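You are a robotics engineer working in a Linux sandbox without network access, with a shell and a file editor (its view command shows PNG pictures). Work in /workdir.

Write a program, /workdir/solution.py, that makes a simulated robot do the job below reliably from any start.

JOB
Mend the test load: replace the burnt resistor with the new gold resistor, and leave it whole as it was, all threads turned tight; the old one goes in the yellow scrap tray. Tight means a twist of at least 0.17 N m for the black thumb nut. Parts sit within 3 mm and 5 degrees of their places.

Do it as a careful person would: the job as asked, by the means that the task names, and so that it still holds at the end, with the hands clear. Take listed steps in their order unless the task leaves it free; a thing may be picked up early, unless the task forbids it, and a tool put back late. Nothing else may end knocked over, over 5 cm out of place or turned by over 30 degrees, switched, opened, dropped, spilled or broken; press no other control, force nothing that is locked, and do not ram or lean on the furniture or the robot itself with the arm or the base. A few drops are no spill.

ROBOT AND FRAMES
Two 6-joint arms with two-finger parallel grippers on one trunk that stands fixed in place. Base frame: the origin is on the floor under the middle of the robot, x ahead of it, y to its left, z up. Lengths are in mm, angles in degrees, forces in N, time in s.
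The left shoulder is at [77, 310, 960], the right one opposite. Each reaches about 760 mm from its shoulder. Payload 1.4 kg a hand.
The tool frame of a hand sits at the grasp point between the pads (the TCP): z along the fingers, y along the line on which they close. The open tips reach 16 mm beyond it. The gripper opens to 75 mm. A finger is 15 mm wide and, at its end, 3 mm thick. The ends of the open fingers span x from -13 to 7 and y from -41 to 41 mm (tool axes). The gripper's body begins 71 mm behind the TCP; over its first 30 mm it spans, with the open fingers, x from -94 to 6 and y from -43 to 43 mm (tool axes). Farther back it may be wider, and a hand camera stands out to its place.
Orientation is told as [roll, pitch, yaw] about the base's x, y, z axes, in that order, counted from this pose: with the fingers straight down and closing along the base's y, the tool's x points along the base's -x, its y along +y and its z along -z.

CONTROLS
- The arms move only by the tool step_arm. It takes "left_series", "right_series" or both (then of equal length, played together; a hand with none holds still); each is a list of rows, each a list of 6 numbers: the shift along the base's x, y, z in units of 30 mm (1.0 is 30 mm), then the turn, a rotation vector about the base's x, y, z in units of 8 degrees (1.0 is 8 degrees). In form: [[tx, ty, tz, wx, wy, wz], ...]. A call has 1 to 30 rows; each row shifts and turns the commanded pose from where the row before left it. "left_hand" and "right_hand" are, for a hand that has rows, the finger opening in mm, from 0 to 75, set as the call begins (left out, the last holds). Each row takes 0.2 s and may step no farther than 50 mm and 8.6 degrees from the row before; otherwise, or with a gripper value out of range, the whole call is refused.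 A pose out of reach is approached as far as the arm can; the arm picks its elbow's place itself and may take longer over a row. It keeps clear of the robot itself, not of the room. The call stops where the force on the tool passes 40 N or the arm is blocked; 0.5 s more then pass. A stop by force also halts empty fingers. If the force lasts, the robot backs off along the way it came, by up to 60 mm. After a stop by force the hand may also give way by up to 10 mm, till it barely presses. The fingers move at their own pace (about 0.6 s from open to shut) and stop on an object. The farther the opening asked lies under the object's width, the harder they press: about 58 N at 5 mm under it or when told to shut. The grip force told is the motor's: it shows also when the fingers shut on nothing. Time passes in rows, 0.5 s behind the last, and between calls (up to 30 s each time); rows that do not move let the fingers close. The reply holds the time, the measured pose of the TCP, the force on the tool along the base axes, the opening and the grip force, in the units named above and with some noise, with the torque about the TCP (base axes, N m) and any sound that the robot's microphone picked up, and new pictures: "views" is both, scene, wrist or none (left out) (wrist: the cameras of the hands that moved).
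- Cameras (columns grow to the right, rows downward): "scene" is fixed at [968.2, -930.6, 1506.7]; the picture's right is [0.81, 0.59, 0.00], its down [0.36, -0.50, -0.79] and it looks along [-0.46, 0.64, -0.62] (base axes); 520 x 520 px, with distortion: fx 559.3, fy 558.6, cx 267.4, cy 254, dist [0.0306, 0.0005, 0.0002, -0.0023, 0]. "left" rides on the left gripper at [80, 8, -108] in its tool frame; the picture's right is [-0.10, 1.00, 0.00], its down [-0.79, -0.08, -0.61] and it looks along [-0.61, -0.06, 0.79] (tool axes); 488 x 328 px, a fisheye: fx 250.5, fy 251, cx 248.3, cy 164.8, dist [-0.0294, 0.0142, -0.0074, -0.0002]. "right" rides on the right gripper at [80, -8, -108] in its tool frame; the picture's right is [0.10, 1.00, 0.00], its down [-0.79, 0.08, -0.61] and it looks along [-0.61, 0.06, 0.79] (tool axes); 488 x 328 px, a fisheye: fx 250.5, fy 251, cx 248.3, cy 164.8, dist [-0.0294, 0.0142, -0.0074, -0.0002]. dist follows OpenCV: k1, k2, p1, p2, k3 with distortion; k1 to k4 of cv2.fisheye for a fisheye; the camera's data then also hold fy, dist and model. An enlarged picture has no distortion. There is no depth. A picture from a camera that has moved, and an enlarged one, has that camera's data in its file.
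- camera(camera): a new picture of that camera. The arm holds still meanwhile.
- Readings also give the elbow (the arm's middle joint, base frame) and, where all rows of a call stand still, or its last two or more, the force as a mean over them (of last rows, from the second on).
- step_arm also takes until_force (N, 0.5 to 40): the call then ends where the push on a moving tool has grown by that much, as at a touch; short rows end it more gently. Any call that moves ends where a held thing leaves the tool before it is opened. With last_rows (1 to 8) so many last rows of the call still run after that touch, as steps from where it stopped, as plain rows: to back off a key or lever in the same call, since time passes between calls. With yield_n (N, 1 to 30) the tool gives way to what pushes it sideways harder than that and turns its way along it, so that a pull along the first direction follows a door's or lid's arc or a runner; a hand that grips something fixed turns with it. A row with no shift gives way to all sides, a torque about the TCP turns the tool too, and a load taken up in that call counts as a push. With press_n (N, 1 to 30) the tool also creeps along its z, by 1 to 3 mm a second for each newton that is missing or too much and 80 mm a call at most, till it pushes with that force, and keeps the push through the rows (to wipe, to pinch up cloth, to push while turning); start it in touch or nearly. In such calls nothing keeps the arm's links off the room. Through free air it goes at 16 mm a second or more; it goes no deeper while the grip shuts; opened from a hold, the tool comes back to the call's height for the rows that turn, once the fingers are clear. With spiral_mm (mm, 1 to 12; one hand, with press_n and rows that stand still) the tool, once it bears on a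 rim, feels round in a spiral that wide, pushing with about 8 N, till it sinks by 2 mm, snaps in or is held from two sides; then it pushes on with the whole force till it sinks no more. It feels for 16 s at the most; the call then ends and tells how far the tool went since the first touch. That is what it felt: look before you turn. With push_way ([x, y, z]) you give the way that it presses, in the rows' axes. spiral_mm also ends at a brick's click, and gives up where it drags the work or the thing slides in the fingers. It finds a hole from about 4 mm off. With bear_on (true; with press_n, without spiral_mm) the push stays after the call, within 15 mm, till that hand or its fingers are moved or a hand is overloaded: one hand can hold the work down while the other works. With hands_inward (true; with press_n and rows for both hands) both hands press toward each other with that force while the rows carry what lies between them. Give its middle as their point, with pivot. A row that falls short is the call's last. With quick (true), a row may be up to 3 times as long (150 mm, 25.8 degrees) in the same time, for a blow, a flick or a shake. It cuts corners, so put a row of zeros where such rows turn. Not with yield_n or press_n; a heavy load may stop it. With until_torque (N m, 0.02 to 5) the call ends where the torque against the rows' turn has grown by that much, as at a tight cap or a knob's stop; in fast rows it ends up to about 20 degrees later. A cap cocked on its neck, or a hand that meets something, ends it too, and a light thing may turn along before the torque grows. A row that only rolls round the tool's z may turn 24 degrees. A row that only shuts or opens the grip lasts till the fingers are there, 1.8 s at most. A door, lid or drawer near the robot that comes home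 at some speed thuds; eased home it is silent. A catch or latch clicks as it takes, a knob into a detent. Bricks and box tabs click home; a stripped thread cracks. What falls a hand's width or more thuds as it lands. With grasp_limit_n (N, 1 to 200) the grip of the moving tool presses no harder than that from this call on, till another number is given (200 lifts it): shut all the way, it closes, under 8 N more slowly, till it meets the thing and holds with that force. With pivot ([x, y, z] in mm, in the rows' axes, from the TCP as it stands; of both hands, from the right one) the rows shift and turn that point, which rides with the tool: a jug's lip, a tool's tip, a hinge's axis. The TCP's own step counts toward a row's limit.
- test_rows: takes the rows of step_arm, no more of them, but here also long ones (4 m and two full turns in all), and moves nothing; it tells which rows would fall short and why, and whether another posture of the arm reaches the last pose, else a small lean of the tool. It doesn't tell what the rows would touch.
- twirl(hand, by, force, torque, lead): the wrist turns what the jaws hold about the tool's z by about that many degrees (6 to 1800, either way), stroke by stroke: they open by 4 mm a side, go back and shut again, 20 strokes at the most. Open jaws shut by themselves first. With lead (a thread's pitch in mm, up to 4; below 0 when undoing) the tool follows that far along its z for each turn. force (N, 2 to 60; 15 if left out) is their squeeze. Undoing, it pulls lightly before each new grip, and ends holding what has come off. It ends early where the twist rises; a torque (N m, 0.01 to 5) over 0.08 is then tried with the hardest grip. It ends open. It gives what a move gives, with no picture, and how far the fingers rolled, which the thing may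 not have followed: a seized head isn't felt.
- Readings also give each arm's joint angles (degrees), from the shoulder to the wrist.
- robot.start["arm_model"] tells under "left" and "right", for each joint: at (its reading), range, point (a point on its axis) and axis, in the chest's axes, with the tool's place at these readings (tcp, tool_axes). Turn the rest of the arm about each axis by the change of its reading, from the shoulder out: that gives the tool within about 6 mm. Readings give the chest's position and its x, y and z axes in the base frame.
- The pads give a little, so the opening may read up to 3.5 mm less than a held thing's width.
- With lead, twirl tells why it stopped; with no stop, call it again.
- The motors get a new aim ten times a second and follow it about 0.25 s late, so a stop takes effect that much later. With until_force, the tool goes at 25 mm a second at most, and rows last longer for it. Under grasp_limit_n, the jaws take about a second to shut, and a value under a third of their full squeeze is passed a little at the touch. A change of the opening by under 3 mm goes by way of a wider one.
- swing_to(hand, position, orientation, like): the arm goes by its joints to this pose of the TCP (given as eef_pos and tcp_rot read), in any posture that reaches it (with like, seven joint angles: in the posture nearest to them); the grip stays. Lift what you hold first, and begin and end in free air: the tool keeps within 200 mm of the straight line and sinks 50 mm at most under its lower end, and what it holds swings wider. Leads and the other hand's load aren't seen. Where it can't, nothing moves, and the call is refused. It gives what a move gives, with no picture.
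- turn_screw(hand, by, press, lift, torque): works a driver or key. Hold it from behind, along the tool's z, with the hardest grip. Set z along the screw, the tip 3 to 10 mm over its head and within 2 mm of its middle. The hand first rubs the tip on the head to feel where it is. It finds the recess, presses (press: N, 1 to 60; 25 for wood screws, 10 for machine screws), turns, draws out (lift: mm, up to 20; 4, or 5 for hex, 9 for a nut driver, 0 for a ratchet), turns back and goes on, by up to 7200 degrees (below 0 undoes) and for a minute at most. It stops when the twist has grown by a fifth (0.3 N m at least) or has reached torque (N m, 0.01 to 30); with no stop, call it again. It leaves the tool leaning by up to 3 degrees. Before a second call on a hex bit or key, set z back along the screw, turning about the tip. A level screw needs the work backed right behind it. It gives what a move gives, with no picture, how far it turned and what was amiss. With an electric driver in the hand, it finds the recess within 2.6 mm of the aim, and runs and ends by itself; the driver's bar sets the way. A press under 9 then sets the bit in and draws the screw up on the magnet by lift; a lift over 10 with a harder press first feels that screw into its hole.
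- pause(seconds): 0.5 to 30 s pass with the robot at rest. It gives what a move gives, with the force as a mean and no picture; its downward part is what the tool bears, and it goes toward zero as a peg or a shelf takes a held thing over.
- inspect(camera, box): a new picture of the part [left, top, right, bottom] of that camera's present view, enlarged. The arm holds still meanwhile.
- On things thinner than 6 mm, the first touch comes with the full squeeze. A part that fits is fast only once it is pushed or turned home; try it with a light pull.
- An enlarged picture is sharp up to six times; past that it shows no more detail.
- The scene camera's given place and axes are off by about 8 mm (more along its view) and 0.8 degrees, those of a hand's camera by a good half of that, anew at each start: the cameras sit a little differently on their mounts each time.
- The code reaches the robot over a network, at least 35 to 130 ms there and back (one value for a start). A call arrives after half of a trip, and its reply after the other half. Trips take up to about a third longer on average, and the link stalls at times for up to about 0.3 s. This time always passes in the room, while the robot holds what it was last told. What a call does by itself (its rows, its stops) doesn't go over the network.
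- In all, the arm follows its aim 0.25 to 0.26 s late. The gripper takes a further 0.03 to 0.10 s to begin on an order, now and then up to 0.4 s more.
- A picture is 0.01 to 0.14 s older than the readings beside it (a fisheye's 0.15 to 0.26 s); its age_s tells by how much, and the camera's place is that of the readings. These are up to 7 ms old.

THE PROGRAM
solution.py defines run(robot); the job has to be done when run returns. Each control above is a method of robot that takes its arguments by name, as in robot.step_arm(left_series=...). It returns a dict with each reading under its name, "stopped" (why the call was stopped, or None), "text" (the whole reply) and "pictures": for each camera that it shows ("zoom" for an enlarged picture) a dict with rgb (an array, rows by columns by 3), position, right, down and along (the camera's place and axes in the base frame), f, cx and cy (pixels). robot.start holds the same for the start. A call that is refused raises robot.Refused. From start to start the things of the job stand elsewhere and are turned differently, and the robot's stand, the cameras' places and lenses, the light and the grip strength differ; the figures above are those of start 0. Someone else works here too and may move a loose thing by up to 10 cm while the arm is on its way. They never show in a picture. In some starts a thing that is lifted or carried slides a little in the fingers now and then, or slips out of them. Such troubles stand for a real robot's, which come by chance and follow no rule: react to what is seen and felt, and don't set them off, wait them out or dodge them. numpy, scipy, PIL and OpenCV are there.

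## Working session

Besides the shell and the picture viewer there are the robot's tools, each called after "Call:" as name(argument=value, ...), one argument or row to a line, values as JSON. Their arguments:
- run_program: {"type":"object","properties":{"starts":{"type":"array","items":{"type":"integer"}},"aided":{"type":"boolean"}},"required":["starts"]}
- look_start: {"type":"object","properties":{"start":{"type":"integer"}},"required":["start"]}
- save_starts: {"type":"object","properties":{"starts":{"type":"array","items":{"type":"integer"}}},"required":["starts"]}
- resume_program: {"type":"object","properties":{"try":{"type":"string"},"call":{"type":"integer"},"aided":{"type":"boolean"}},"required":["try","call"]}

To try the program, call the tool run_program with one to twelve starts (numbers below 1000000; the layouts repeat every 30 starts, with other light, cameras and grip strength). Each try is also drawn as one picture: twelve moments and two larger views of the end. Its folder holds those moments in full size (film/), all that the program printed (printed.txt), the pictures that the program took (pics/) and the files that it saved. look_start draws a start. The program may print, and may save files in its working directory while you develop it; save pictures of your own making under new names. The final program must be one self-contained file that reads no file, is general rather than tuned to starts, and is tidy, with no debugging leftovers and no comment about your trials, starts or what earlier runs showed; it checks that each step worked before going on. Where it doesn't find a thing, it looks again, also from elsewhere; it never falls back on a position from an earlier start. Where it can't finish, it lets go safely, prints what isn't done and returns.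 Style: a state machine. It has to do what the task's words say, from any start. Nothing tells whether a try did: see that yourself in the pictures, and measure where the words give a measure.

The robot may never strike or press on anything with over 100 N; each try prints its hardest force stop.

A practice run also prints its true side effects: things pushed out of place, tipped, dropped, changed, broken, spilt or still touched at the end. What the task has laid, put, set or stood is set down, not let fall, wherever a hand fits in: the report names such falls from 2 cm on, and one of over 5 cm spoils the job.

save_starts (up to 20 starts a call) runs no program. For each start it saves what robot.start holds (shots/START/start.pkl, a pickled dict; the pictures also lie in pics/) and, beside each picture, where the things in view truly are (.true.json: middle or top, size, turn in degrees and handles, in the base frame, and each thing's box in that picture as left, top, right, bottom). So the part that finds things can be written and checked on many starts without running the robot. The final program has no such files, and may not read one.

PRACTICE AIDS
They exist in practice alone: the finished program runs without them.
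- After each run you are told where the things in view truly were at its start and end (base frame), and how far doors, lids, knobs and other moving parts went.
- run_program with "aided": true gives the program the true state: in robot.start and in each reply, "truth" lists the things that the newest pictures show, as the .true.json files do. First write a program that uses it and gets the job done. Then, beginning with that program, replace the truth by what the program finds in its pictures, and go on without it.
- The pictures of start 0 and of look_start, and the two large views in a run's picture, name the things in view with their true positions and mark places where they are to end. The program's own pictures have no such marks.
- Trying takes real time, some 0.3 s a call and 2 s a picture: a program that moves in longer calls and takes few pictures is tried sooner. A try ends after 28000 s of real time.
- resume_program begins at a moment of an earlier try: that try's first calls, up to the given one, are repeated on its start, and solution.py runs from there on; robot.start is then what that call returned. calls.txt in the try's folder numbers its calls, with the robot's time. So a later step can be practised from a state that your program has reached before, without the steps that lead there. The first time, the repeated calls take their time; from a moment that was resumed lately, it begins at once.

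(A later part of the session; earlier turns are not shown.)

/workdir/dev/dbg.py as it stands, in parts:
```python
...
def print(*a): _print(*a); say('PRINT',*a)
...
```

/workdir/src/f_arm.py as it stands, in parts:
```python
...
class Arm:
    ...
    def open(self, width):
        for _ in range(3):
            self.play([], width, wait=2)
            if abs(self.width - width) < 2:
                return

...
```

```bash
cd /workdir; cat > dev/tw.py <<'E'
import sys,re
row=[];side=int(sys.argv[2])
for l in open(f'/workdir/runs/{sys.argv[1]}/log.txt'):
    if 'TURN' in l or 'RANGE' in l or 'SOUND' in l or 'STOP' in l or 'stop' in l: print('    '+' '.join(row)); row=[]; print(l.strip()[:260])
    m=re.search(r'at \[.*?\] \[ *(-?\d+)\.',l)
    if m: yaw=m.group(1); w=l.split(' w ')[1].strip()
    m=re.search(r'twist (\S+) (.*)',l)
    if m:
        N=eval(m.group(2)); N=sorted(N,key=lambda n:-side*n[0][1]); row.append(f"{yaw}:{float(m.group(1)):.2f}({N[0][1]:.0f})" if N else '')
print('    '+' '.join(row))
E
python dev/tw.py 013_start2 1; python dev/tw.py 013_start6 -1; python dev/tw.py 013_start28 1
```

```text
    
[25 44.7] RANGE -123.38 56.62
    
[25 44.7] TURN 30 40 2 9 False {}
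    -48:0.02(-90) -47:-0.10(-89) -45:-0.14(-87) -43:-0.05(-84) -41:-0.10(-82) -39:-0.05(-81) -37:-0.07(-79) -35:-0.05(-77) -33:-0.07(-74) -31:-0.08(-72) -29:-0.04(-70) -27:-0.11(-68) -25:-0.10(-66) -23:-0.06(-64) -21:-0.05(-62) -21:-0.05(-62) -21:0.01(-62) -21:0.01(-62)
[46 64.8] TURN -70 40 2 0.3 False {}
    1:-0.02(-63) -0:0.04(-66) -2:0.09(-68) -4:0.09(-70) -6:0.07(-72) -8:0.10(-74) -10:0.08(-76) -12:0.10(-78) -14:0.13(-80) -16:0.12(-82) -18:0.12(-84) -20:0.09(-86) -22:0.12(-88) -24:0.08(-90) -26:0.14(-92) -28:0.13(-94) -30:0.13(-96) -32:0.17(-98) -33:0.14(-100) -35:0.19(-101) -37:0.23(-104) -39:0.28(-105) -41:0.32(-107) -41:0.32(-107) -41:0.10(-107) -41:0.01(-107)
[75 89.4] TURN 30 40 2 9 False {}
    -48:0.05(-107) -47:-0.19(-107) -45:-0.14(-107) -43:-0.08(-107) -41:-0.17(-107) -40:-0.27(-106) -38:-0.21(-105) -36:-0.15(-102) -34:-0.21(-100) -32:-0.20(-98) -29:-0.10(-96) -27:-0.16(-94) -25:-0.09(-92) -23:-0.14(-90) -21:-0.07(-88) -21:-0.07(-88) -21:-0.01(-88) -21:0.03(-88)
[96 107.2] TURN -70 40 2 0.5 False {}
    1:-0.04(-88) 0:0.09(-89) -2:0.18(-91) -4:0.14(-93) -6:0.20(-95) -8:0.13(-97) -10:0.20(-99) -12:0.26(-101) -13:0.26(-102) -15:0.22(-104) -17:0.34(-106) -19:0.25(-108) -21:0.30(-109) -23:0.36(-111) -24:0.32(-113) -26:0.35(-114) -28:0.42(-116) -30:0.38(-116) -32:0.38(-117) -34:0.35(-117) -37:0.36(-117) -39:0.28(-117) -41:0.17(-117) -44:0.07(-117) -46:0.09(-117) -47:0.20(-117) -48:0.37(-118) -50:0.44(-118) -52:0.46(-119) -54:0.48(-121) -55:0.49(-122) -57:0.58(-124) -57:0.58(-124) -57:0.07(-124) -57:-0.02(-124)
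[134 139.2] TURN 30 40 2 9 False {}
    -49:-0.05(-124) -48:-0.24(-124) -47:-0.54(-123) -45:-0.42(-121) -43:-0.37(-119) -41:-0.38(-117) -39:-0.35(-114) -37:-0.32(-113) -35:-0.27(-110) -32:-0.30(-108) -30:-0.25(-106) -28:-0.14(-104) -26:-0.16(-102) -23:-0.21(-99) -22:-0.17(-97) -22:-0.17(-97) -22:-0.03(-97) -22:-0.01(-97)
[155 157.1] TURN -70 40 2 0.8 False {}
    1:-0.00(-97) 0:0.23(-98) -1:0.23(-100) -3:0.26(-102) -5:0.27(-104) -7:0.22(-105) -9:0.30(-107) -10:0.29(-109) -12:0.37(-111) -14:0.32(-113) -16:0.38(-115) -18:0.41(-116) -20:0.41(-118) -22:0.48(-120) -23:0.47(-121) -26:0.48(-122) -27:0.49(-123) -29:0.54(-124) -31:0.65(-124) -34:0.43(-125) -36:0.41(-125) -38:0.38(-125) -40:0.36(-126) -43:0.37(-126) -45:0.29(-126) -47:0.23(-126) -49:0.22(-126) -52:0.12(-126) -54:0.12(-126) -55:0.25(-126) -56:0.35(-126) -58:0.57(-126) -59:0.57(-127) -61:0.60(-127) -63:0.61(-129) -63:0.61(-129) -63:0.07(-129) -63:-0.04(-129)
[196 193.1] TURN -40 70 2 1.5 False {}
    -14:0.04(-129) -14:0.35(-129) -15:0.52(-129) -16:0.57(-129) -18:0.60(-130) -19:0.63(-131) -21:0.72(-133) -23:0.70(-134) -25:0.87(-136) -27:0.75(-138) -28:0.75(-139) -31:0.90(-141) -32:0.86(-143) -34:0.88(-144) -36:0.91(-146) -38:1.00(-148) -40:0.97(-149) -41:0.96(-151) -43:1.12(-153) -45:1.09(-154) -45:1.09(-154) -45:0.17(-155) -45:0.03(-154)
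[222 215.6] TURN 40 70 3 9 False {}
    -54:0.06(-154) -53:-0.44(-154) -49:-0.35(-154) -45:-0.17(-154) -43:-0.41(-154) -42:-0.65(-154) -40:-0.71(-153) -38:-0.85(-152) -34:-0.83(-149) -31:-0.82(-146) -28:-0.73(-143) -25:-0.81(-140) -22:-0.59(-136) -18:-0.66(-133) -18:-0.66(-133) -18:-0.02(-133) -18:-0.03(-133)
    
[24 36.8] RANGE -98.17 41.83
    
[24 36.8] TURN 40 40 4 9 False {}
    -48:-0.01(-90) -45:-0.11(-87) -41:-0.07(-83) -37:-0.08(-79) -33:-0.12(-74) -28:-0.07(-70) -25:-0.10(-66) -20:-0.10(-62) -16:-0.08(-58) -12:-0.08(-54) -12:-0.08(-54) -12:-0.04(-54) -12:-0.02(-54)
[40 51.3] TURN -60 6 4 9 False {}
    2:-0.04(-55) -2:0.06(-59) -6:0.06(-63) -10:0.08(-67) -14:0.09(-70) -18:0.09(-75) -22:0.03(-79) -26:0.10(-83) -30:0.07(-86) -34:0.11(-90) -37:0.16(-94) -41:0.14(-97) -45:0.17(-99) -49:0.16(-99) -53:0.17(-99) -53:0.17(-99) -53:0.03(-99) -53:0.03(-99)
[61 69.4] TURN -80 6 22 9 True {'quick': True}
    12:0.02(-99) -67:0.13(-111) -67:0.15(-111) -67:0.15(-111) -67:0.01(-111) -67:0.00(-111)
[70 80.9] TURN -24 10 4 9 False {}
    -16:0.01(-111) -19:0.18(-111) -23:0.23(-111) -27:0.18(-111) -31:0.19(-111) -36:0.13(-111) -36:0.13(-111) -36:0.00(-111) -36:0.02(-111)
[82 93.0] TURN -80 10 22 9 True {'quick': True}
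    12:-0.00(-111) -67:0.23(-114) -67:0.15(-114) -67:0.15(-114) -67:0.04(-114) -67:0.02(-114)
[91 103.3] TURN -24 14 4 9 False {}
    -16:0.02(-114) -19:0.28(-114) -23:0.24(-114) -27:0.20(-114) -31:0.13(-114) -35:0.16(-114) -35:0.16(-114) -35:0.05(-114) -35:0.00(-114)
[103 115.0] TURN -80 14 22 9 True {'quick': True}
    12:-0.00(-114) -67:0.19(-116) -67:0.18(-116) -67:0.18(-116) -67:0.06(-116) -67:-0.01(-116)
[112 125.6] TURN -24 20 4 9 False {}
    -16:-0.02(-116) -19:0.28(-116) -23:0.25(-116) -27:0.24(-116) -31:0.21(-116) -35:0.19(-116) -35:0.19(-116) -35:0.00(-116) -35:-0.01(-116)
[124 137.1] TURN -80 20 22 9 True {'quick': True}
    12:-0.00(-116) -67:0.25(-117) -67:0.20(-117) -67:0.20(-117) -67:0.00(-117) -67:-0.04(-117)
[133 147.7] TURN -24 28 4 9 False {}
    -16:0.03(-117) -18:0.36(-117) -22:0.45(-118) -26:0.41(-118) -30:0.41(-118) -34:0.29(-118) -34:0.29(-118) -34:-0.01(-118) -34:-0.02(-118)
[145 159.1] TURN -80 28 22 9 True {'quick': True}
    12:-0.01(-118) -66:0.42(-122) -66:0.32(-123) -66:0.32(-123) -66:0.07(-123) -66:0.06(-123)
[154 169.5] TURN 40 60 3 9 False {}
    -48:-0.05(-123) -47:-0.36(-122) -44:-0.42(-119) -42:-0.40(-116) -38:-0.38(-113) -35:-0.27(-109) -32:-0.25(-106) -29:-0.21(-103) -26:-0.17(-100) -22:-0.09(-96) -19:-0.14(-93) -16:-0.12(-90) -13:-0.16(-87) -10:-0.10(-84) -10:-0.10(-84) -10:-0.04(-84) -10:-0.02(-83)
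    
[24 39.7] RANGE -116.52 63.48
    
[24 39.7] TURN 40 40 4 9 False {}
    -47:-0.04(-90) -43:-0.11(-87) -39:-0.10(-82) -35:-0.10(-78) -31:-0.06(-74) -27:-0.09(-70) -23:-0.07(-66) -19:-0.09(-62) -15:-0.07(-58) -11:-0.09(-54) -11:-0.09(-54) -11:-0.03(-54) -10:0.01(-54)
[40 54.4] TURN -80 40 2 9 True {'until_torque': 0.2}
    13:0.00(-54)
[44 67.8] STOP stopped in row 27 (left hand): the torque grew by the amount asked; the commanded pose is now the measured one
    
[44 67.8] stop the arm was stopped: stopped in row 27 (left hand): the torque grew by the amount asked; the commanded pose is now the measured one
    13:-0.10(-104) -37:-0.10(-104) -37:-0.10(-104) -37:-0.03(-104) -36:-0.02(-104)
[49 71.2] TURN 40 40 4 9 False {}
    -46:0.05(-104) -43:-0.15(-102) -38:-0.20(-97) -34:-0.15(-93) -30:-0.04(-89) -26:-0.06(-86) -22:-0.02(-82) -18:-0.05(-78) -14:-0.03(-74) -10:-0.04(-70) -10:-0.04(-70) -10:-0.05(-70) -9:-0.04(-68)
[65 84.1] TURN -80 40 4 9 True {'until_torque': 0.2}
    14:0.00(-68)
[69 92.7] STOP stopped in row 10 (left hand): the torque grew by the amount asked; the commanded pose is now the measured one
    
[69 92.7] stop the arm was stopped: stopped in row 10 (left hand): the torque grew by the amount asked; the commanded pose is now the measured one
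    14:-0.10(-103) -21:-0.08(-103) -21:-0.08(-103) -21:-0.04(-103) -21:-0.06(-103)
[74 96.1] TURN 40 40 4 9 False {}
    -46:0.05(-103) -43:-0.15(-103) -39:-0.10(-103) -35:-0.20(-99) -30:-0.16(-95) -27:-0.06(-91) -22:-0.10(-87) -18:-0.03(-83) -14:-0.11(-79) -10:-0.09(-75) -10:-0.09(-75) -10:-0.06(-75) -10:0.01(-75)
[90 109.5] TURN -80 40 8 9 True {'until_torque': 0.2}
    14:-0.02(-75)
[94 116.2] STOP stopped in row 6 (left hand): the torque grew by the amount asked; the commanded pose is now the measured one
    
[94 116.2] stop the arm was stopped: stopped in row 6 (left hand): the torque grew by the amount asked; the commanded pose is now the measured one
    14:-0.09(-103) -14:-0.09(-103) -14:-0.09(-103) -14:-0.07(-103) -13:-0.05(-103)
[99 119.5] TURN 40 40 4 9 False {}
    -46:0.10(-103) -43:-0.21(-101) -39:-0.14(-97) -34:-0.10(-93) -30:-0.14(-90) -26:-0.07(-86) -22:-0.09(-82) -18:-0.04(-78) -14:-0.05(-74) -10:-0.04(-70) -10:-0.04(-70) -10:-0.00(-70) -9:-0.04(-70)
[115 132.9] TURN -80 40 3 9 True {'until_torque': 0.3}
    14:-0.00(-70)
[119 142.6] STOP stopped in row 15 (left hand): the torque grew by the amount asked; the commanded pose is now the measured one
    
[119 142.6] stop the arm was stopped: stopped in row 15 (left hand): the torque grew by the amount asked; the commanded pose is now the measured one
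    14:-0.06(-109) -26:-0.04(-109) -26:-0.04(-109) -26:0.03(-109) -26:0.02(-109)
[124 145.9] TURN 40 40 4 9 False {}
    -46:0.00(-109) -43:-0.22(-108) -40:-0.32(-105) -36:-0.25(-101) -32:-0.18(-97) -27:-0.17(-93) -23:-0.15(-89) -19:-0.06(-85) -15:-0.09(-81) -11:-0.03(-77) -11:-0.03(-77) -11:-0.01(-77) -11:-0.01(-77)
```

```bash
cd /workdir; n=$(grep -n "STATE put_in" runs/013_start14/log.txt | head -1 | cut -d: -f1); tail -n +$n runs/013_start14/log.txt | head -150 | cut -c1-200
```

```text
[89 178.6] STATE put_in | fit the left thumb nut tries 0.25
[90 180.3]    travel.go at [-116.8   12.2   96.9] [-42.   8.   0.] err [-1.4  1.3 -1.   0.6  0.1 -0. ] F [-1.8  1.1 -0.4] M [-0.01  0.01 -0.01] w 44.5 0.1
[91 180.3]   fit NUT [-73.96 -26.93   6.39] [  0.31   0.37 -57.59] d [ 0.72 -0.73 -1.61] sup 0.71 68
[91 180.3] STATE approach | fit the left thumb nut tries 0.25
[92 182.9]    travel.go at [-75.5 -25.9  67.8] [-28.  22.   0.] err [-0.6  0.  -1.4  0.3 -0.2 -0.1] F [ 1.3 -0.2  1.3] M [ 0.01  0.03 -0.02] w 44.5 0.2
[93 182.9]   fit NUT [-74.28 -26.4    7.61] [  0.6    0.31 -63.28] d [ 0.61 -0.39 -0.39] sup 0.77 68
[94 184.5]    approach.go at [-75.7 -26.5  41.8] [-28.  22.   0.] err [-1.1 -0.2 -0.9  0.2 -0.2 -0.1] F [0.5 0.5 0.6] M [ 0.02  0.02 -0.02] w 44.5 0.1
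[95 186.3]    approach.settle at [-75.  -25.7  35.6] [-28.  22.  -0.] err [-0.4  0.6 -1.  -0.2 -0.   0. ] F [-0.3 -0.1  1.4] M [0.05 0.02 0.06] w 44.5 0.1
[96 186.3]   fit NUT [-72.45 -26.17   6.56] [  0.5   -0.14 -48.34] d [ 2.15  0.1  -1.44] sup 0.8 73
[96 186.3] STATE grasp | fit the left thumb nut tries 0.25
[97 188.3]    grasp.settle at [-74.  -25.1  37. ] [-28.  22.  -0.] err [ 0.   0.1  0.3 -0.1 -0.   0.1] F [-0.5 -0.7  1.8] M [0.03 0.02 0.02] w 44.5 0.1
[98 189.3]    grasp.feel at [-74.1 -25.2  31.5] [-28.  22.  -0.] err [-0.1 -0.1  0.3 -0.   0.  -0.1] F [-0.6  0.6  1.8] M [ 0.07  0.03 -0.01] w 44.5 0.0
[99 190.3]    grasp.feel at [-75.3 -25.3  27.2] [-28.  22.  -0.] err [-1.3 -0.1  1.9  0.1  0.2 -0.2] F [-2.9  1.7  9.5] M [ 0.17 -0.25  0.05] w 43.8 0.1
[100 191.2]    grasp.feel at [-78.8 -24.4  19.9] [-28.  21.  -0.] err [-4.7  0.7  0.6  0.3  0.8 -0.4] F [-2.6  0.   7. ] M [ 0.15 -0.31  0.08] w 43.7 0.1
[101 193.9]    grasp.shut at [-75.4 -26.7  18.9] [-28.  22.  -0.] err [-1.3 -1.6 -0.5  0.2  0.3 -0.3] F [-1.7  2.1  0.6] M [ 0.04 -0.03  0.01] w 22.7 36.3
[101 193.9] STATE lift | fit the left thumb nut tries 0.25
[102 194.8]    lift.feel at [-74.9 -27.5  23.7] [-28.  22.  -0.] err [-0.8 -2.4  1.6  0.2  0.4 -0.3] F [ 0.2 -1.1 -1.9] M [-0.07 -0.01  0.02] w 22.7 35.8
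[103 195.8]    lift.feel at [-73.9 -27.7  25.8] [-28.  22.  -0.] err [ 0.2 -2.5  1.   0.2  0.3 -0.3] F [ 0.3 -0.4 -2. ] M [ 0.   -0.05 -0.03] w 22.7 36.3
[104 196.8]    lift.feel at [-74.1 -27.4  28.8] [-28.  22.  -0.] err [-0.1 -2.2  1.3  0.2  0.4 -0.3] F [ 0.  -0.8 -2.2] M [-0.04 -0.03 -0.04] w 22.7 36.0
[105 198.2]    lift.go at [-74.5 -28.8  42.3] [-28.  22.  -0.] err [-0.3 -1.4  1.5 -0.   0.  -0.3] F [ 0.4 -0.9 -2.1] M [-0.05 -0.03  0.  ] w 22.7 35.9
[105 198.2] STATE carry | fit the left thumb nut tries 0.25
[106 198.2]   fit NUT [-71.57 -31.15  30.73] [ -1.49  -0.16 -57.87] d [ 1.56 -3.81 -0.66] sup 0.92 55
[106 198.2] STATE start_thread | fit the left thumb nut tries 0.25
[107 203.7]    travel.go at [ 0.4 71.8 92.5] [69. 22.  0.] err [ 0.4 -0.2  0.4  0.   0.3  0.1] F [0.2 0.2 0.4] M [ 0.07 -0.01 -0.02] w 22.7 35.9
[108 203.7]   fit COVER [-0.53  0.03 51.11] [ 0.27 -0.46  0.47] d [-0.53  0.03 -0.89] sup 0.92 369
[108 203.7]   fit STUD [-0.09 71.59 55.  ] [ 0. -0. -0.] d [-0.09 -0.41 -0.  ] sup 0.84 34
[109 205.4]    travel.go at [ -0.2  69.9 109.5] [69. 22.  0.] err [-0.1 -1.8  1.4  0.3  0.2 -0.2] F [ 0.1 -0.1 -2.6] M [-0.07  0.   -0.03] w 22.7 35.9
[110 205.4]   fit COVER [-1.18 -0.39 53.38] [ 0.11  0.03 -0.18] d [-1.18 -0.39  1.38] sup 0.95 394
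[111 206.6]    measure.go at [-0.4 70.2 83.2] [69. 22.  0.] err [-0.2 -1.5  0.   0.2  0.2 -0. ] F [-1.9  1.9  0.8] M [ 0.01  0.06 -0.05] w 22.7 36.4
[112 206.6]   fit COVER [ 0.39 -0.59 50.49] [-0.    0.11 -0.01] d [ 0.39 -0.59 -1.51] sup 0.91 347
[113 210.5]    measure.go at [ 0.2 71.7 83.2] [-21.  22.   0.] err [ 0.3  0.1  0.1  0.2  0.1 -0.1] F [ 2.4 -2.1  0.9] M [0.01 0.03 0.05] w 22.7 35.9
[114 210.5]   fit COVER [ 1.77  0.92 52.42] [-0.38 -0.07  0.1 ] d [1.77 0.92 0.42] sup 0.98 320
[115 214.3]    measure.go at [ 0.8 70.5 83.8] [-111.   22.   -0.] err [ 0.9 -1.1  0.7 -0.   0.2  0.2] F [-2.6  0.9 -0.2] M [0.04 0.02 0.02] w 22.7 36.0
[116 214.3]   fit COVER [-1.03 -0.07 52.04] [0.06 0.2  0.09] d [-1.03 -0.07  0.04] sup 0.95 322
[117 221.0]    measure.go at [-0.5 69.5 84.4] [69. 22.  0.] err [-0.  -1.1  1.3 -0.1  0.2  0. ] F [-3.2  1.2 -0.5] M [ 0.02  0.   -0.03] w 22.7 36.0
[118 221.0]   fit COVER [-0.54 -0.49 51.84] [ 0.26 -0.13 -0.08] d [-0.54 -0.49 -0.16] sup 0.92 352
[119 221.0]   fit NUT [ 2.19 73.05 72.46] [-0.76 -0.93 39.51] d [ 0.44 -0.28 -0.32] sup 0.92 55
[120 223.2]    align.settle at [-1.7 67.8 78.7] [69. 22.  1.] err [-0.1 -0.6  0.1  0.1  0.1  0.1] F [ 0.6 -0.4  1.9] M [0.05 0.01 0.01] w 22.7 35.5
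[121 225.0]    align.settle at [-1.1 68.6 78.8] [69. 21.  1.] err [ 0.4  0.3  0.2 -0.2 -0.1 -0. ] F [ 0.3 -0.4  1.5] M [-0.01  0.01  0.03] w 22.7 36.0
[122 226.8]    align.settle at [-1.2 69.1 78. ] [68. 22.  2.] err [ 0.3  0.7 -0.6  0.1  0.2 -0.2] F [-2.5  1.9 -0.6] M [0.02 0.01 0.01] w 22.7 35.9
[123 226.8]   fit COVER [ 0.25  1.17 52.28] [0.01 0.08 0.18] d [0.25 1.17 0.28] sup 0.93 346
[124 226.8]   fit NUT [ 0.1  70.92 66.29] [ 0.    0.12 39.18] d [-0.06 -0.21  0.2 ] sup 0.92 55
[125 229.0]    align.settle at [-2.4 67.6 78.6] [68. 22.  1.] err [-0.8 -0.8 -0.   0.1 -0.1  0.1] F [ 0.  -1.1  1.7] M [0.02 0.06 0.04] w 22.9 35.6
[126 230.8]    align.settle at [-1.3 68.7 78.3] [68. 21.  1.] err [ 0.3  0.3 -0.2 -0.3  0.1 -0.2] F [ 1.1 -1.4  1.7] M [0.01 0.03 0.03] w 22.9 35.8
[127 230.8]   fit COVER [ 0.47 -0.18 51.86] [-0.03 -0.12 -0.01] d [ 0.47 -0.18 -0.14] sup 0.9 340
[128 230.8]   fit NUT [-0.18 71.81 66.87] [-0.2   0.35 39.  ] d [ 0.12 -0.12 -0.01] sup 0.92 55
[129 230.8]   fit COVER [-0.16 -0.06 52.17] [0.01 0.11 0.02] d [-0.16 -0.06  0.17] sup 0.94 346
[130 232.4]    start_thread.feel at [-1.6 69.1 77.3] [68. 21.  1.] err [0.  0.2 0.3 0.  0.1 0. ] F [ 1.3 -0.9  0.1] M [0.04 0.01 0.05] w 22.9 36.0
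[131 233.4]    start_thread.feel at [-1.8 69.2 75.9] [68. 21.  1.] err [-0.2  0.3  0.3  0.   0.1  0. ] F [-0.3 -0.1  2.4] M [0.04 0.03 0.02] w 22.9 35.5
[132 234.4]    start_thread.feel at [-1.8 68.9 75. ] [68. 21.  1.] err [-0.2 -0.1  0.7  0.   0.1 -0.1] F [-0.4 -0.1  2.1] M [0.03 0.02 0.02] w 22.9 35.6
[133 235.4]    start_thread.feel at [-2.1 68.7 73.9] [68. 21.  1.] err [-0.5 -0.2  1.   0.1  0.2 -0. ] F [0.5 0.  0.8] M [-0.01 -0.01 -0.02] w 22.9 35.3
[134 236.4]    start_thread.feel at [-1.9 69.1 73. ] [68. 21.  1.] err [-0.3  0.2  1.4  0.2  0.1 -0. ] F [-1.   0.   0.7] M [ 0.03  0.   -0.02] w 22.9 35.6
[135 237.4]    start_thread.feel at [-1.7 69.6 71.8] [68. 21.  1.] err [-0.1  0.7  1.5  0.2  0.   0. ] F [ 0.3 -0.3  4.9] M [-0.07  0.04 -0.01] w 22.9 35.8
[136 238.4]    start_thread.feel at [-1.8 69.5 71.5] [68. 21.  1.] err [-0.2  0.6  2.5  0.2  0.  -0.1] F [ 2.3 -2.3  7.4] M [ 0.    0.25 -0.03] w 22.9 35.6
[137 243.6]    g.start_thread at [ 1.3 74.2 71.6] [-112.   21.    1.] err [-0.2  0.4  2.1 -0.1  0.2  0.4] F [-2.2  0.9  1.2] M [-0.03  0.    0.07] w 23.0 33.8
[138 244.6]    start_thread.relax at [ 1.3 74.1 72. ] [-111.   21.    1.] err [ 0.  -0.1  0.4  0.1  0.2 -0.1] F [-4.9  0.8 -3.6] M [ 0.07 -0.25  0.03] w 23.0 33.4
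[139 245.6]    start_thread.feel at [ 1.7 74.1 73.2] [-112.   21.    1.] err [ 0.4 -0.2 -0.1  0.2  0.  -0.1] F [-1.9 -0.1 -8.7] M [ 0.08 -0.24 -0.01] w 23.0 34.0
[140 246.5]    start_thread.feel at [ 2.  74.5 74.4] [-112.   21.    1.] err [ 0.7  0.2 -0.6  0.2  0.  -0.1] F [-2.9  0.3 -9.8] M [ 0.07 -0.23 -0.02] w 23.0 34.3
[141 247.5]    start_thread.feel at [ 2.2 74.1 75.8] [-112.   21.    1.] err [ 0.9 -0.2 -1.   0.2  0.  -0.1] F [-0.2 -2.2 -9.3] M [ 0.13 -0.23 -0.02] w 23.0 33.6
[142 248.5]    start_thread.feel at [ 2.3 73.9 77. ] [-112.   21.    1.] err [ 1.  -0.3 -1.6  0.1  0.2 -0.2] F [ -2.3  -2.8 -11.3] M [ 0.29 -0.2  -0.05] w 23.0 33.2
[143 255.1]    start_thread.go at [-1.2 68.2 82.4] [68. 21.  1.] err [ 0.4 -0.8  2.  -0.   0.1  0.2] F [1.  0.  0.4] M [ 0.04  0.01 -0.01] w 22.5 32.7
[144 255.1]   fit COVER [ 0.36  0.58 51.87] [ 0.   -0.09 -0.12] d [ 0.36  0.58 -0.13] sup 0.93 361
[145 255.1]   fit NUT [-0.52 71.01 70.82] [ 2.14  0.34 39.33] d [-0.23  0.35 -0.1 ] sup 0.93 56
[146 257.3]    align.settle at [ 0.2 68.7 79.1] [69. 20. -0.] err [ 0.5  0.   0.3  0.  -0.   0.1] F [-3.4  1.4  0.3] M [ 0.02 -0.01  0.01] w 22.5 32.4
[147 259.1]    align.settle at [-0.2 68.3 78.6] [69. 20. -0.] err [ 0.  -0.3 -0.2  0.1 -0.1  0.1] F [ 0.  -0.1  1.2] M [0.03 0.02 0.03] w 22.5 32.8
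[148 259.1]   fit COVER [ 0.44 -0.35 51.9 ] [-0.06 -0.02 -0.08] d [ 0.44 -0.35 -0.1 ] sup 0.92 354
[149 259.1]   fit NUT [ 1.2  71.4  66.89] [ 0.22 -0.23 39.49] d [ 0.56 -0.25 -0.1 ] sup 0.93 56
[150 259.1]   fit COVER [ 0.04  0.04 51.94] [-0.   -0.04 -0.01] d [ 0.04  0.04 -0.06] sup 0.92 354
[151 260.7]    start_thread.feel at [-0.8 68.8 78.1] [69. 20. -0.] err [-0.   0.2  0.6 -0.  -0.  -0. ] F [ 0.  -0.5  2.2] M [ 0.03 -0.02  0.01] w 22.5 33.9
[152 261.7]    start_thread.feel at [-1.2 69.  76.6] [69. 20. -0.] err [-0.4  0.3  0.4  0.   0.1  0. ] F [ 0.1 -0.7  2.1] M [ 0.04 -0.01  0.05] w 22.5 33.0
[153 262.7]    start_thread.feel at [-1.4 68.7 75.3] [69. 20. -0.] err [-0.6  0.1  0.4  0.   0.1 -0.1] F [ 0.1 -0.7  0.8] M [0.02 0.   0.04] w 22.5 33.4
[154 263.7]    start_thread.feel at [-1.4 69.5 73.7] [69. 20. -0.] err [-0.6  0.9  0.1  0.2  0.  -0.1] F [-0.3  0.3  1.7] M [ 0.05 -0.01  0.  ] w 22.5 32.9
[155 264.6]    start_thread.feel at [-1.6 69.7 72.7] [69. 20. -0.] err [-0.8  1.   0.5  0.3  0.1 -0. ] F [ 0.6 -0.2  3.6] M [0.01 0.11 0.02] w 22.5 33.2
[156 265.6]    start_thread.feel at [-1.6 69.6 72.4] [69. 20. -0.] err [-0.8  0.9  1.5  0.3  0.1 -0.1] F [-1.5  1.1  4.8] M [0.   0.07 0.05] w 22.5 33.5
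[157 266.6]    start_thread.feel at [-2.  69.1 71.9] [69. 20. -0.] err [-1.2  0.4  2.3  0.3  0.1 -0.2] F [ 3.5 -2.2 11.8] M [0.04 0.38 0.02] w 22.5 33.0
[158 271.9]    g.start_thread at [ 0.4 74.2 72.4] [-110.   20.   -0.] err [ 0.7  0.4  2.  -0.1 -0.   0.5] F [-1.9 -0.4 -2.1] M [0.12 0.24 0.09] w 22.5 33.3
[159 272.8]    start_thread.relax at [ 0.7 74.2 72.7] [-110.   20.   -0.] err [ 0.3  0.1  0.3 -0.  -0.1  0.1] F [-1.  -0.2 -2.5] M [ 0.08  0.09 -0.04] w 22.5 32.7
[160 273.8]    start_thread.feel at [ 0.5 74.4 74.1] [-110.   20.   -0.] err [ 0.1  0.3 -0.1  0.   0.   0.1] F [ -2.8   0.7 -10.1] M [ 0.26 -0.09  0.04] w 22.5 32.7
[161 274.8]    start_thread.feel at [ 0.7 73.7 75.5] [-110.   20.   -0.] err [ 0.3 -0.4 -0.4  0.   0.1  0.1] F [-2.8 -0.8 -9.7] M [ 0.15 -0.15  0.02] w 22.5 32.8
[162 275.8]    start_thread.feel at [ 0.5 73.4 76.4] [-110.   20.   -0.] err [ 0.1 -0.7 -1.3  0.   0.1 -0. ] F [ -1.6  -0.5 -11.4] M [ 0.16 -0.15  0.  ] w 22.5 33.5
[163 276.8]    start_thread.feel at [ 0.7 73.2 77.6] [-110.   20.   -0.] err [ 0.3 -0.9 -1.8  0.   0.1 -0. ] F [ -1.4  -2.2 -11.7] M [ 0.24 -0.15 -0.02] w 22.5 32.6
[164 283.2]    start_thread.go at [-1.4 67.5 81.6] [69. 20.  0.] err [-0.6 -1.1  0.6 -0.1  0.2 -0.1] F [-3.   0.5 -1. ] M [ 0.   -0.02 -0.05] w 22.5 33.3
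[165 283.2]   fit COVER [-0.3  -1.5  55.67] [ 1.67  0.01 -0.05] d [-0.3  -1.5   3.67] sup 0.92 354
[166 283.2]   fit NUT [ 0.5  71.8  64.36] [ 0.11  0.06 39.48] d [ 0.3  -0.61  0.43] sup 0.93 56
[167 285.4]    align.settle at [-2.7 69.1 79.6] [69. 18. -1.] err [-0.1  0.3  0.5 -0.3  0.2  0. ] F [-0.1  0.2  1.1] M [0.03 0.02 0.03] w 22.5 33.0
[168 287.2]    align.settle at [-2.7 69.  78.4] [69. 18. -1.] err [-0.1  0.1 -0.7  0.2  0.1 -0.1] F [ 0.3 -0.8  1.1] M [0.02 0.02 0.07] w 22.5 33.3
[169 289.0]    align.settle at [-2.7 68.1 79.7] [69. 18. -1.] err [-0.1 -0.8  0.6 -0.2  0.  -0.1] F [-0.5 -0.3  1.9] M [ 0.02 -0.02 -0.02] w 22.5 33.1
[170 289.0]   fit COVER [ 0.06  0.79 50.32] [-0.02  0.01 -0.08] d [ 0.06  0.79 -1.68] sup 0.92 354
[171 289.0]   fit NUT [-1.3  70.05 68.83] [-0.09 -0.   39.43] d [ 0.26  0.12 -0.43] sup 0.93 56
[172 291.1]    align.settle at [-2.9 69.  79.1] [69. 18. -1.] err [-0.3  0.1 -0.1  0.3 -0.1  0. ] F [ 0.3 -1.1  0.6] M [0.02 0.   0.05] w 22.5 33.0
[173 291.1]   fit COVER [ 0.35  0.01 52.49] [-0.02  0.02  0.02] d [0.35 0.01 0.49] sup 0.93 356
[174 291.1]   fit NUT [-1.56 71.61 66.32] [ 0.12 -0.31 39.44] d [ 0.37 -0.18 -0.19] sup 0.93 56
[175 291.1]   fit COVER [-0.03 -0.   52.07] [0.   0.01 0.  ] d [-0.03 -0.    0.07] sup 0.93 355
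[176 292.8]    start_thread.feel at [-3.2 69.2 77.5] [69. 18. -1.] err [ 0.1  0.3  0.2 -0.  -0.1 -0. ] F [0.2 0.1 0.3] M [ 0.08 -0.03  0.04] w 22.5 33.3
[177 293.7]    start_thread.feel at [-3.3 69.6 76. ] [69. 18. -1.] err [-0.   0.6  0.  -0.  -0.1 -0. ] F [-0.1 -1.4  1.6] M [0.03 0.01 0.04] w 22.5 33.2
[178 294.7]    start_thread.feel at [-2.6 70.1 74.5] [70. 19. -1.] err [ 0.7  1.1 -0.   0.  -0.2  0.1] F [-1.2  1.6  0.3] M [ 0.03 -0.05  0.  ] w 22.5 33.3
[179 295.7]    start_thread.feel at [-2.7 70.1 73.3] [69. 18. -1.] err [ 0.6  1.2  0.  -0.  -0.1  0.1] F [ 1.1 -0.1 -0.4] M [0.11 0.45 0.06] w 22.5 32.8
[180 296.7]    start_thread.feel at [-2.5 69.9 72.9] [69. 18. -1.] err [ 0.8  1.   1.  -0.2 -0.1  0. ] F [1.9 0.4 4.6] M [0.03 0.47 0.03] w 22.5 33.5
[181 297.7]    start_thread.feel at [-2.3 70.5 72.4] [69. 18. -1.] err [ 1.   1.5  1.9 -0.2 -0.1  0. ] F [ 2.6 -3.1  8.9] M [0.15 0.36 0.01] w 22.5 32.8
[182 298.7]    start_thread.feel at [-2.3 70.3 72.1] [69. 18. -1.] err [ 1.   1.3  2.9 -0.2 -0.1 -0.1] F [ 2.  -2.1 11.4] M [0.11 0.28 0.01] w 22.5 33.2
[183 303.9]    g.start_thread at [-0.5 72.8 71.3] [-110.   19.   -1.] err [-2.3 -1.3  5.2 -0.2  0.6  0.1] F [-3.6  2.4  9.6] M [-0.29  0.05  0.07] w 22.5 33.0
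[184 304.9]    start_thread.relax at [-0.4 73.  72.5] [-110.   19.   -1.] err [ 0.1  0.2  1.2 -0.1  0.   0.1] F [-1.4  0.4  1.5] M [-0.06 -0.01 -0.02] w 22.5 33.2
[185 305.9]    start_thread.feel at [-0.7 73.4 73.1] [-110.   19.   -1.] err [-0.2  0.6  0.  -0.1  0.   0.2] F [-4.4  1.1 -7.4] M [ 0.04 -0.12 -0.02] w 22.5 33.1
[186 306.9]    start_thread.feel at [-0.4 73.  74.5] [-110.   19.   -2.] err [ 0.1  0.2 -0.3  0.1  0.1 -0. ] F [-3.7  1.6 -8.9] M [ 0.06 -0.07 -0.02] w 22.5 33.1
[187 307.9]    start_thread.feel at [ 0.  73.  75.6] [-110.   19.   -2.] err [ 0.5  0.2 -1.   0.1  0.  -0. ] F [ -4.3   0.8 -11.2] M [ 0.32 -0.1  -0.02] w 22.5 32.2
[188 308.9]    start_thread.feel at [ 0.9 73.4 77.3] [-110.   19.   -2.] err [ 1.3  0.6 -1.   0.1  0.1  0.1] F [-2.1  0.  -9.8] M [ 0.13 -0.12  0.01] w 22.5 32.8
[189 315.3]    start_thread.go at [-3.9 68.6 81.2] [69. 19. -1.] err [-0.6 -0.4 -0.1  0.2  0.2  0.1] F [ 1.5 -1.3 -1.1] M [ 0.01 -0.02 -0.02] w 22.5 33.5
[190 315.3]   fit COVER [-2.01  0.44 52.9 ] [0.01 0.16 0.56] d [-2.01  0.44  0.9 ] sup 0.91 352
[191 315.3]   fit NUT [ 0.65 70.98 68.2 ] [ 1.64 -0.81 39.08] d [ 0.58 -0.02  0.04] sup 0.93 55
[192 317.4]    align.settle at [-1.  70.6 78.2] [69. 17. -1.] err [ 0.4  0.4 -1.   0.  -0.   0.2] F [-1.7  1.3 -1. ] M [ 0.01 -0.02 -0.05] w 22.5 33.3
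[193 319.2]    align.settle at [-1.1 69.7 79.7] [69. 17. -1.] err [ 0.3 -0.3  0.6 -0.3  0.1 -0.1] F [-3.9  1.2 -0.9] M [0.04 0.   0.01] w 22.5 33.2
[194 321.1]    align.settle at [-2.1 70.4 78.8] [69. 17. -1.] err [-0.8  0.3 -0.4  0.1  0.  -0.1] F [-1.6  1.5  0.2] M [0.03 0.03 0.05] w 22.5 33.3
[195 321.1]   fit COVER [ 0.87  1.08 51.26] [-0.01  0.1   0.22] d [ 0.87  1.08 -0.74] sup 0.92 354
[196 321.1]   fit NUT [-0.93 71.6  67.49] [ 0.2  -0.21 38.78] d [ 0.53 -0.25  0.11] sup 0.93 56
[197 323.3]    align.settle at [-1.3 70.2 79.9] [69. 17. -2.] err [-0.   0.   0.9 -0.1 -0.2  0.2] F [0.1 0.3 0.5] M [0.03 0.03 0.02] w 22.5 33.4
[198 325.1]    align.settle at [-1.  69.7 79.2] [68. 17. -1.] err [ 0.2 -0.5  0.2  0.1  0.  -0.3] F [ 0.4 -0.9  1.9] M [0.02 0.   0.03] w 22.5 33.1
[199 326.9]    align.settle at [-1.  70.4 78.3] [69. 16. -2.] err [ 0.3  0.2 -0.7 -0.2  0.1  0. ] F [ 0.9 -1.7  1.2] M [0.05 0.01 0.09] w 22.5 33.5
[200 326.9]   fit COVER [-0.34  0.16 51.64] [ 0.02 -0.01 -0.01] d [-0.34  0.16 -0.36] sup 0.91 354
[201 326.9]   fit NUT [ 0.47 72.34 66.55] [-0.33  0.08 38.82] d [-0.02 -0.26 -0.09] sup 0.93 56
[202 326.9]   fit COVER [-0.22 -0.82 52.29] [-0.    0.   -0.15] d [-0.22 -0.82  0.29] sup 0.91 352
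[203 328.5]    start_thread.feel at [-1.6 71.3 77.1] [69. 16. -1.] err [-0.9  0.2  0.   0.1  0.2 -0. ] F [-2.5  1.7 -0.3] M [-0.01  0.    0.02] w 22.5 33.4
[204 329.5]    start_thread.feel at [-1.8 71.1 76.2] [69. 16. -1.] err [-1.1 -0.   0.5  0.1  0.2 -0. ] F [-0.2 -0.2  0.5] M [-0.03  0.02  0.  ] w 22.5 33.2
[205 330.5]    start_thread.feel at [-1.2 71.2 74.9] [69. 16. -1.] err [-0.6  0.   0.5  0.1  0.2 -0. ] F [0.1 0.2 0.8] M [0.04 0.   0.  ] w 22.5 33.1
[206 331.5]    start_thread.feel at [-1.2 71.  73.2] [69. 16. -1.] err [-0.6 -0.1  0.2  0.1  0.2 -0. ] F [-2.3  1.4  1.3] M [-0.15  0.03  0.  ] w 22.5 33.3
[207 332.5]    start_thread.feel at [-1.1 71.1 73. ] [69. 16. -1.] err [-0.5  0.   1.3  0.1  0.2 -0. ] F [-2.6  1.5  3.2] M [-0.13  0.11  0.05] w 22.5 33.5
[208 333.5]    start_thread.feel at [-1.5 70.7 72.8] [69. 16. -1.] err [-0.8 -0.4  2.4  0.1  0.2 -0. ] F [ 2.4 -1.7  9.2] M [0.03 0.4  0.03] w 22.5 33.5
[209 338.7]    g.start_thread at [ 0.5 72.8 71.3] [-111.   16.   -2.] err [-1.2  1.6  5.8  0.3  0.3 -0.1] F [-4.5  2.2  9.1] M [-0.18 -0.43  0.05] w 22.5 33.8
[210 339.7]    start_thread.relax at [ 1.  74.  72.4] [-111.   16.   -2.] err [ 0.5  1.3  1.1 -0.1 -0.2  0.1] F [ 1.9 -0.4  1. ] M [-0.05 -0.3  -0.01] w 22.5 33.0
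[211 340.7]    start_thread.feel at [ 0.7 74.1 73.3] [-111.   16.   -2.] err [ 0.2  1.3  0.3  0.  -0.2  0. ] F [-1.3  1.7 -7.7] M [ 0.06 -0.31  0.02] w 22.5 32.9
[212 341.7]    start_thread.feel at [ 1.6 74.1 74.3] [-111.   16.   -2.] err [ 1.1  1.3 -0.5  0.1 -0.4 -0.1] F [-3.9  0.8 -9.6] M [ 0.22 -0.2  -0.03] w 22.5 33.2
[213 342.6]    start_thread.feel at [ 2.3 73.4 75.7] [-111.   16.   -1.] err [ 1.8  0.7 -0.8  0.  -0.4 -0.1] F [-1.6  0.5 -9.5] M [ 0.08 -0.22 -0.01] w 22.5 33.8
[214 343.6]    start_thread.feel at [ 2.8 73.2 77.3] [-111.   16.   -1.] err [ 2.3  0.4 -1.   0.  -0.4 -0.1] F [-2.2  0.9 -9.8] M [ 0.22 -0.26  0.02] w 22.5 33.2
[215 350.1]    start_thread.go at [-1.1 71.  81.2] [69. 17. -1.] err [-0.4 -0.3  0.3  0.9  0.1  0. ] F [ 0.5  0.8 -2.1] M [-0.04 -0.04 -0.01] w 22.5 33.4
[216 350.1]   fit COVER [-0.32  2.8  52.85] [ 0.07 -0.06 -0.33] d [-0.32  2.8   0.85] sup 0.92 355
[217 350.1]   fit NUT [ 0.47 70.36 68.69] [ 1.93 -1.05 39.37] d [ 0.46 -0.34  0.46] sup 0.93 55
[218 352.3]    align.settle at [-1.4 69.4 79. ] [69. 15. -2.] err [-0.3  0.8  0.1  0.2  0.   0.2] F [-2.6  0.2 -0.3] M [0.01 0.03 0.02] w 22.5 32.9
[219 354.1]    align.settle at [-1.  68.4 78.5] [69. 15. -1.] err [ 0.1 -0.2 -0.3 -0.1  0.2  0.1] F [-1.2  0.1  0.9] M [0.02 0.01 0.05] w 22.5 33.3
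[220 354.1]   fit COVER [ 0.97  1.44 51.51] [-0.05  0.09  0.28] d [ 0.97  1.44 -0.49] sup 0.94 362
[221 354.1]   fit NUT [-0.35 68.87 67.44] [-0.01  0.05 39.14] d [ 0.37 -0.07  0.19] sup 0.89 53
[222 356.2]    align.settle at [-0.6 68.2 79.3] [69. 15. -2.] err [ 0.4 -0.3  0.4  0.1 -0.3 -0.1] F [-2.2  0.4 -0.2] M [ 0.01 -0.03  0.03] w 22.5 33.2
[223 358.0]    align.settle at [-1.3 68.8 78.4] [69. 15. -2.] err [-0.1  0.2 -0.5  0.3 -0.  -0. ] F [-0.6 -0.7  1.1] M [0.01 0.02 0.04] w 22.5 33.0
[224 359.8]    align.settle at [-1.4 68.5 78.8] [69. 15. -2.] err [-0.2 -0.1 -0.  -0.  -0.   0.1] F [-1.1  0.6  1.3] M [ 0.07  0.04 -0.01] w 22.5 33.6
[225 359.8]   fit COVER [ 0.15 -0.06 51.63] [-0.03 -0.04 -0.02] d [ 0.15 -0.06 -0.37] sup 0.92 357
[226 359.8]   fit NUT [-0.08 70.64 67.2 ] [-0.06 -0.05 39.3 ] d [ 0.42  0.08 -0.17] sup 0.88 52
[227 359.8]   fit COVER [ 0.21 -0.05 52.  ] [-0.02 -0.02  0.01] d [ 0.21 -0.05  0.  ] sup 0.93 359
[228 361.4]    start_thread.feel at [-2.3 68.4 78.3] [69. 15. -2.] err [-0.6 -0.2  0.3  0.   0.1 -0.1] F [0.8 0.5 1.7] M [ 0.03  0.03 -0.02] w 22.5 33.0
[229 362.4]    start_thread.feel at [-2.1 68.9 76.9] [69. 15. -2.] err [-0.4  0.4  0.4 -0.  -0.  -0. ] F [-0.2 -0.2  1.5] M [0.03 0.   0.  ] w 22.5 33.2
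[230 363.4]    start_thread.feel at [-2.3 68.6 76.2] [69. 15. -2.] err [-0.6  0.1  1.   0.   0.   0. ] F [-0.1 -0.2  1.8] M [ 0.05 -0.01  0.01] w 22.5 32.7
[231 364.4]    start_thread.feel at [-2.2 69.6 74.5] [69. 15. -2.] err [-0.5  1.   0.6  0.3 -0.   0. ] F [-0.2  0.8  0.5] M [ 0.05  0.08 -0.04] w 22.5 33.0
[232 365.4]    start_thread.feel at [-1.7 69.7 72.8] [69. 15. -2.] err [ 0.   1.2  0.3  0.1  0.1 -0.1] F [-2.6  1.1  1.1] M [0.07 0.06 0.06] w 22.5 33.1
```

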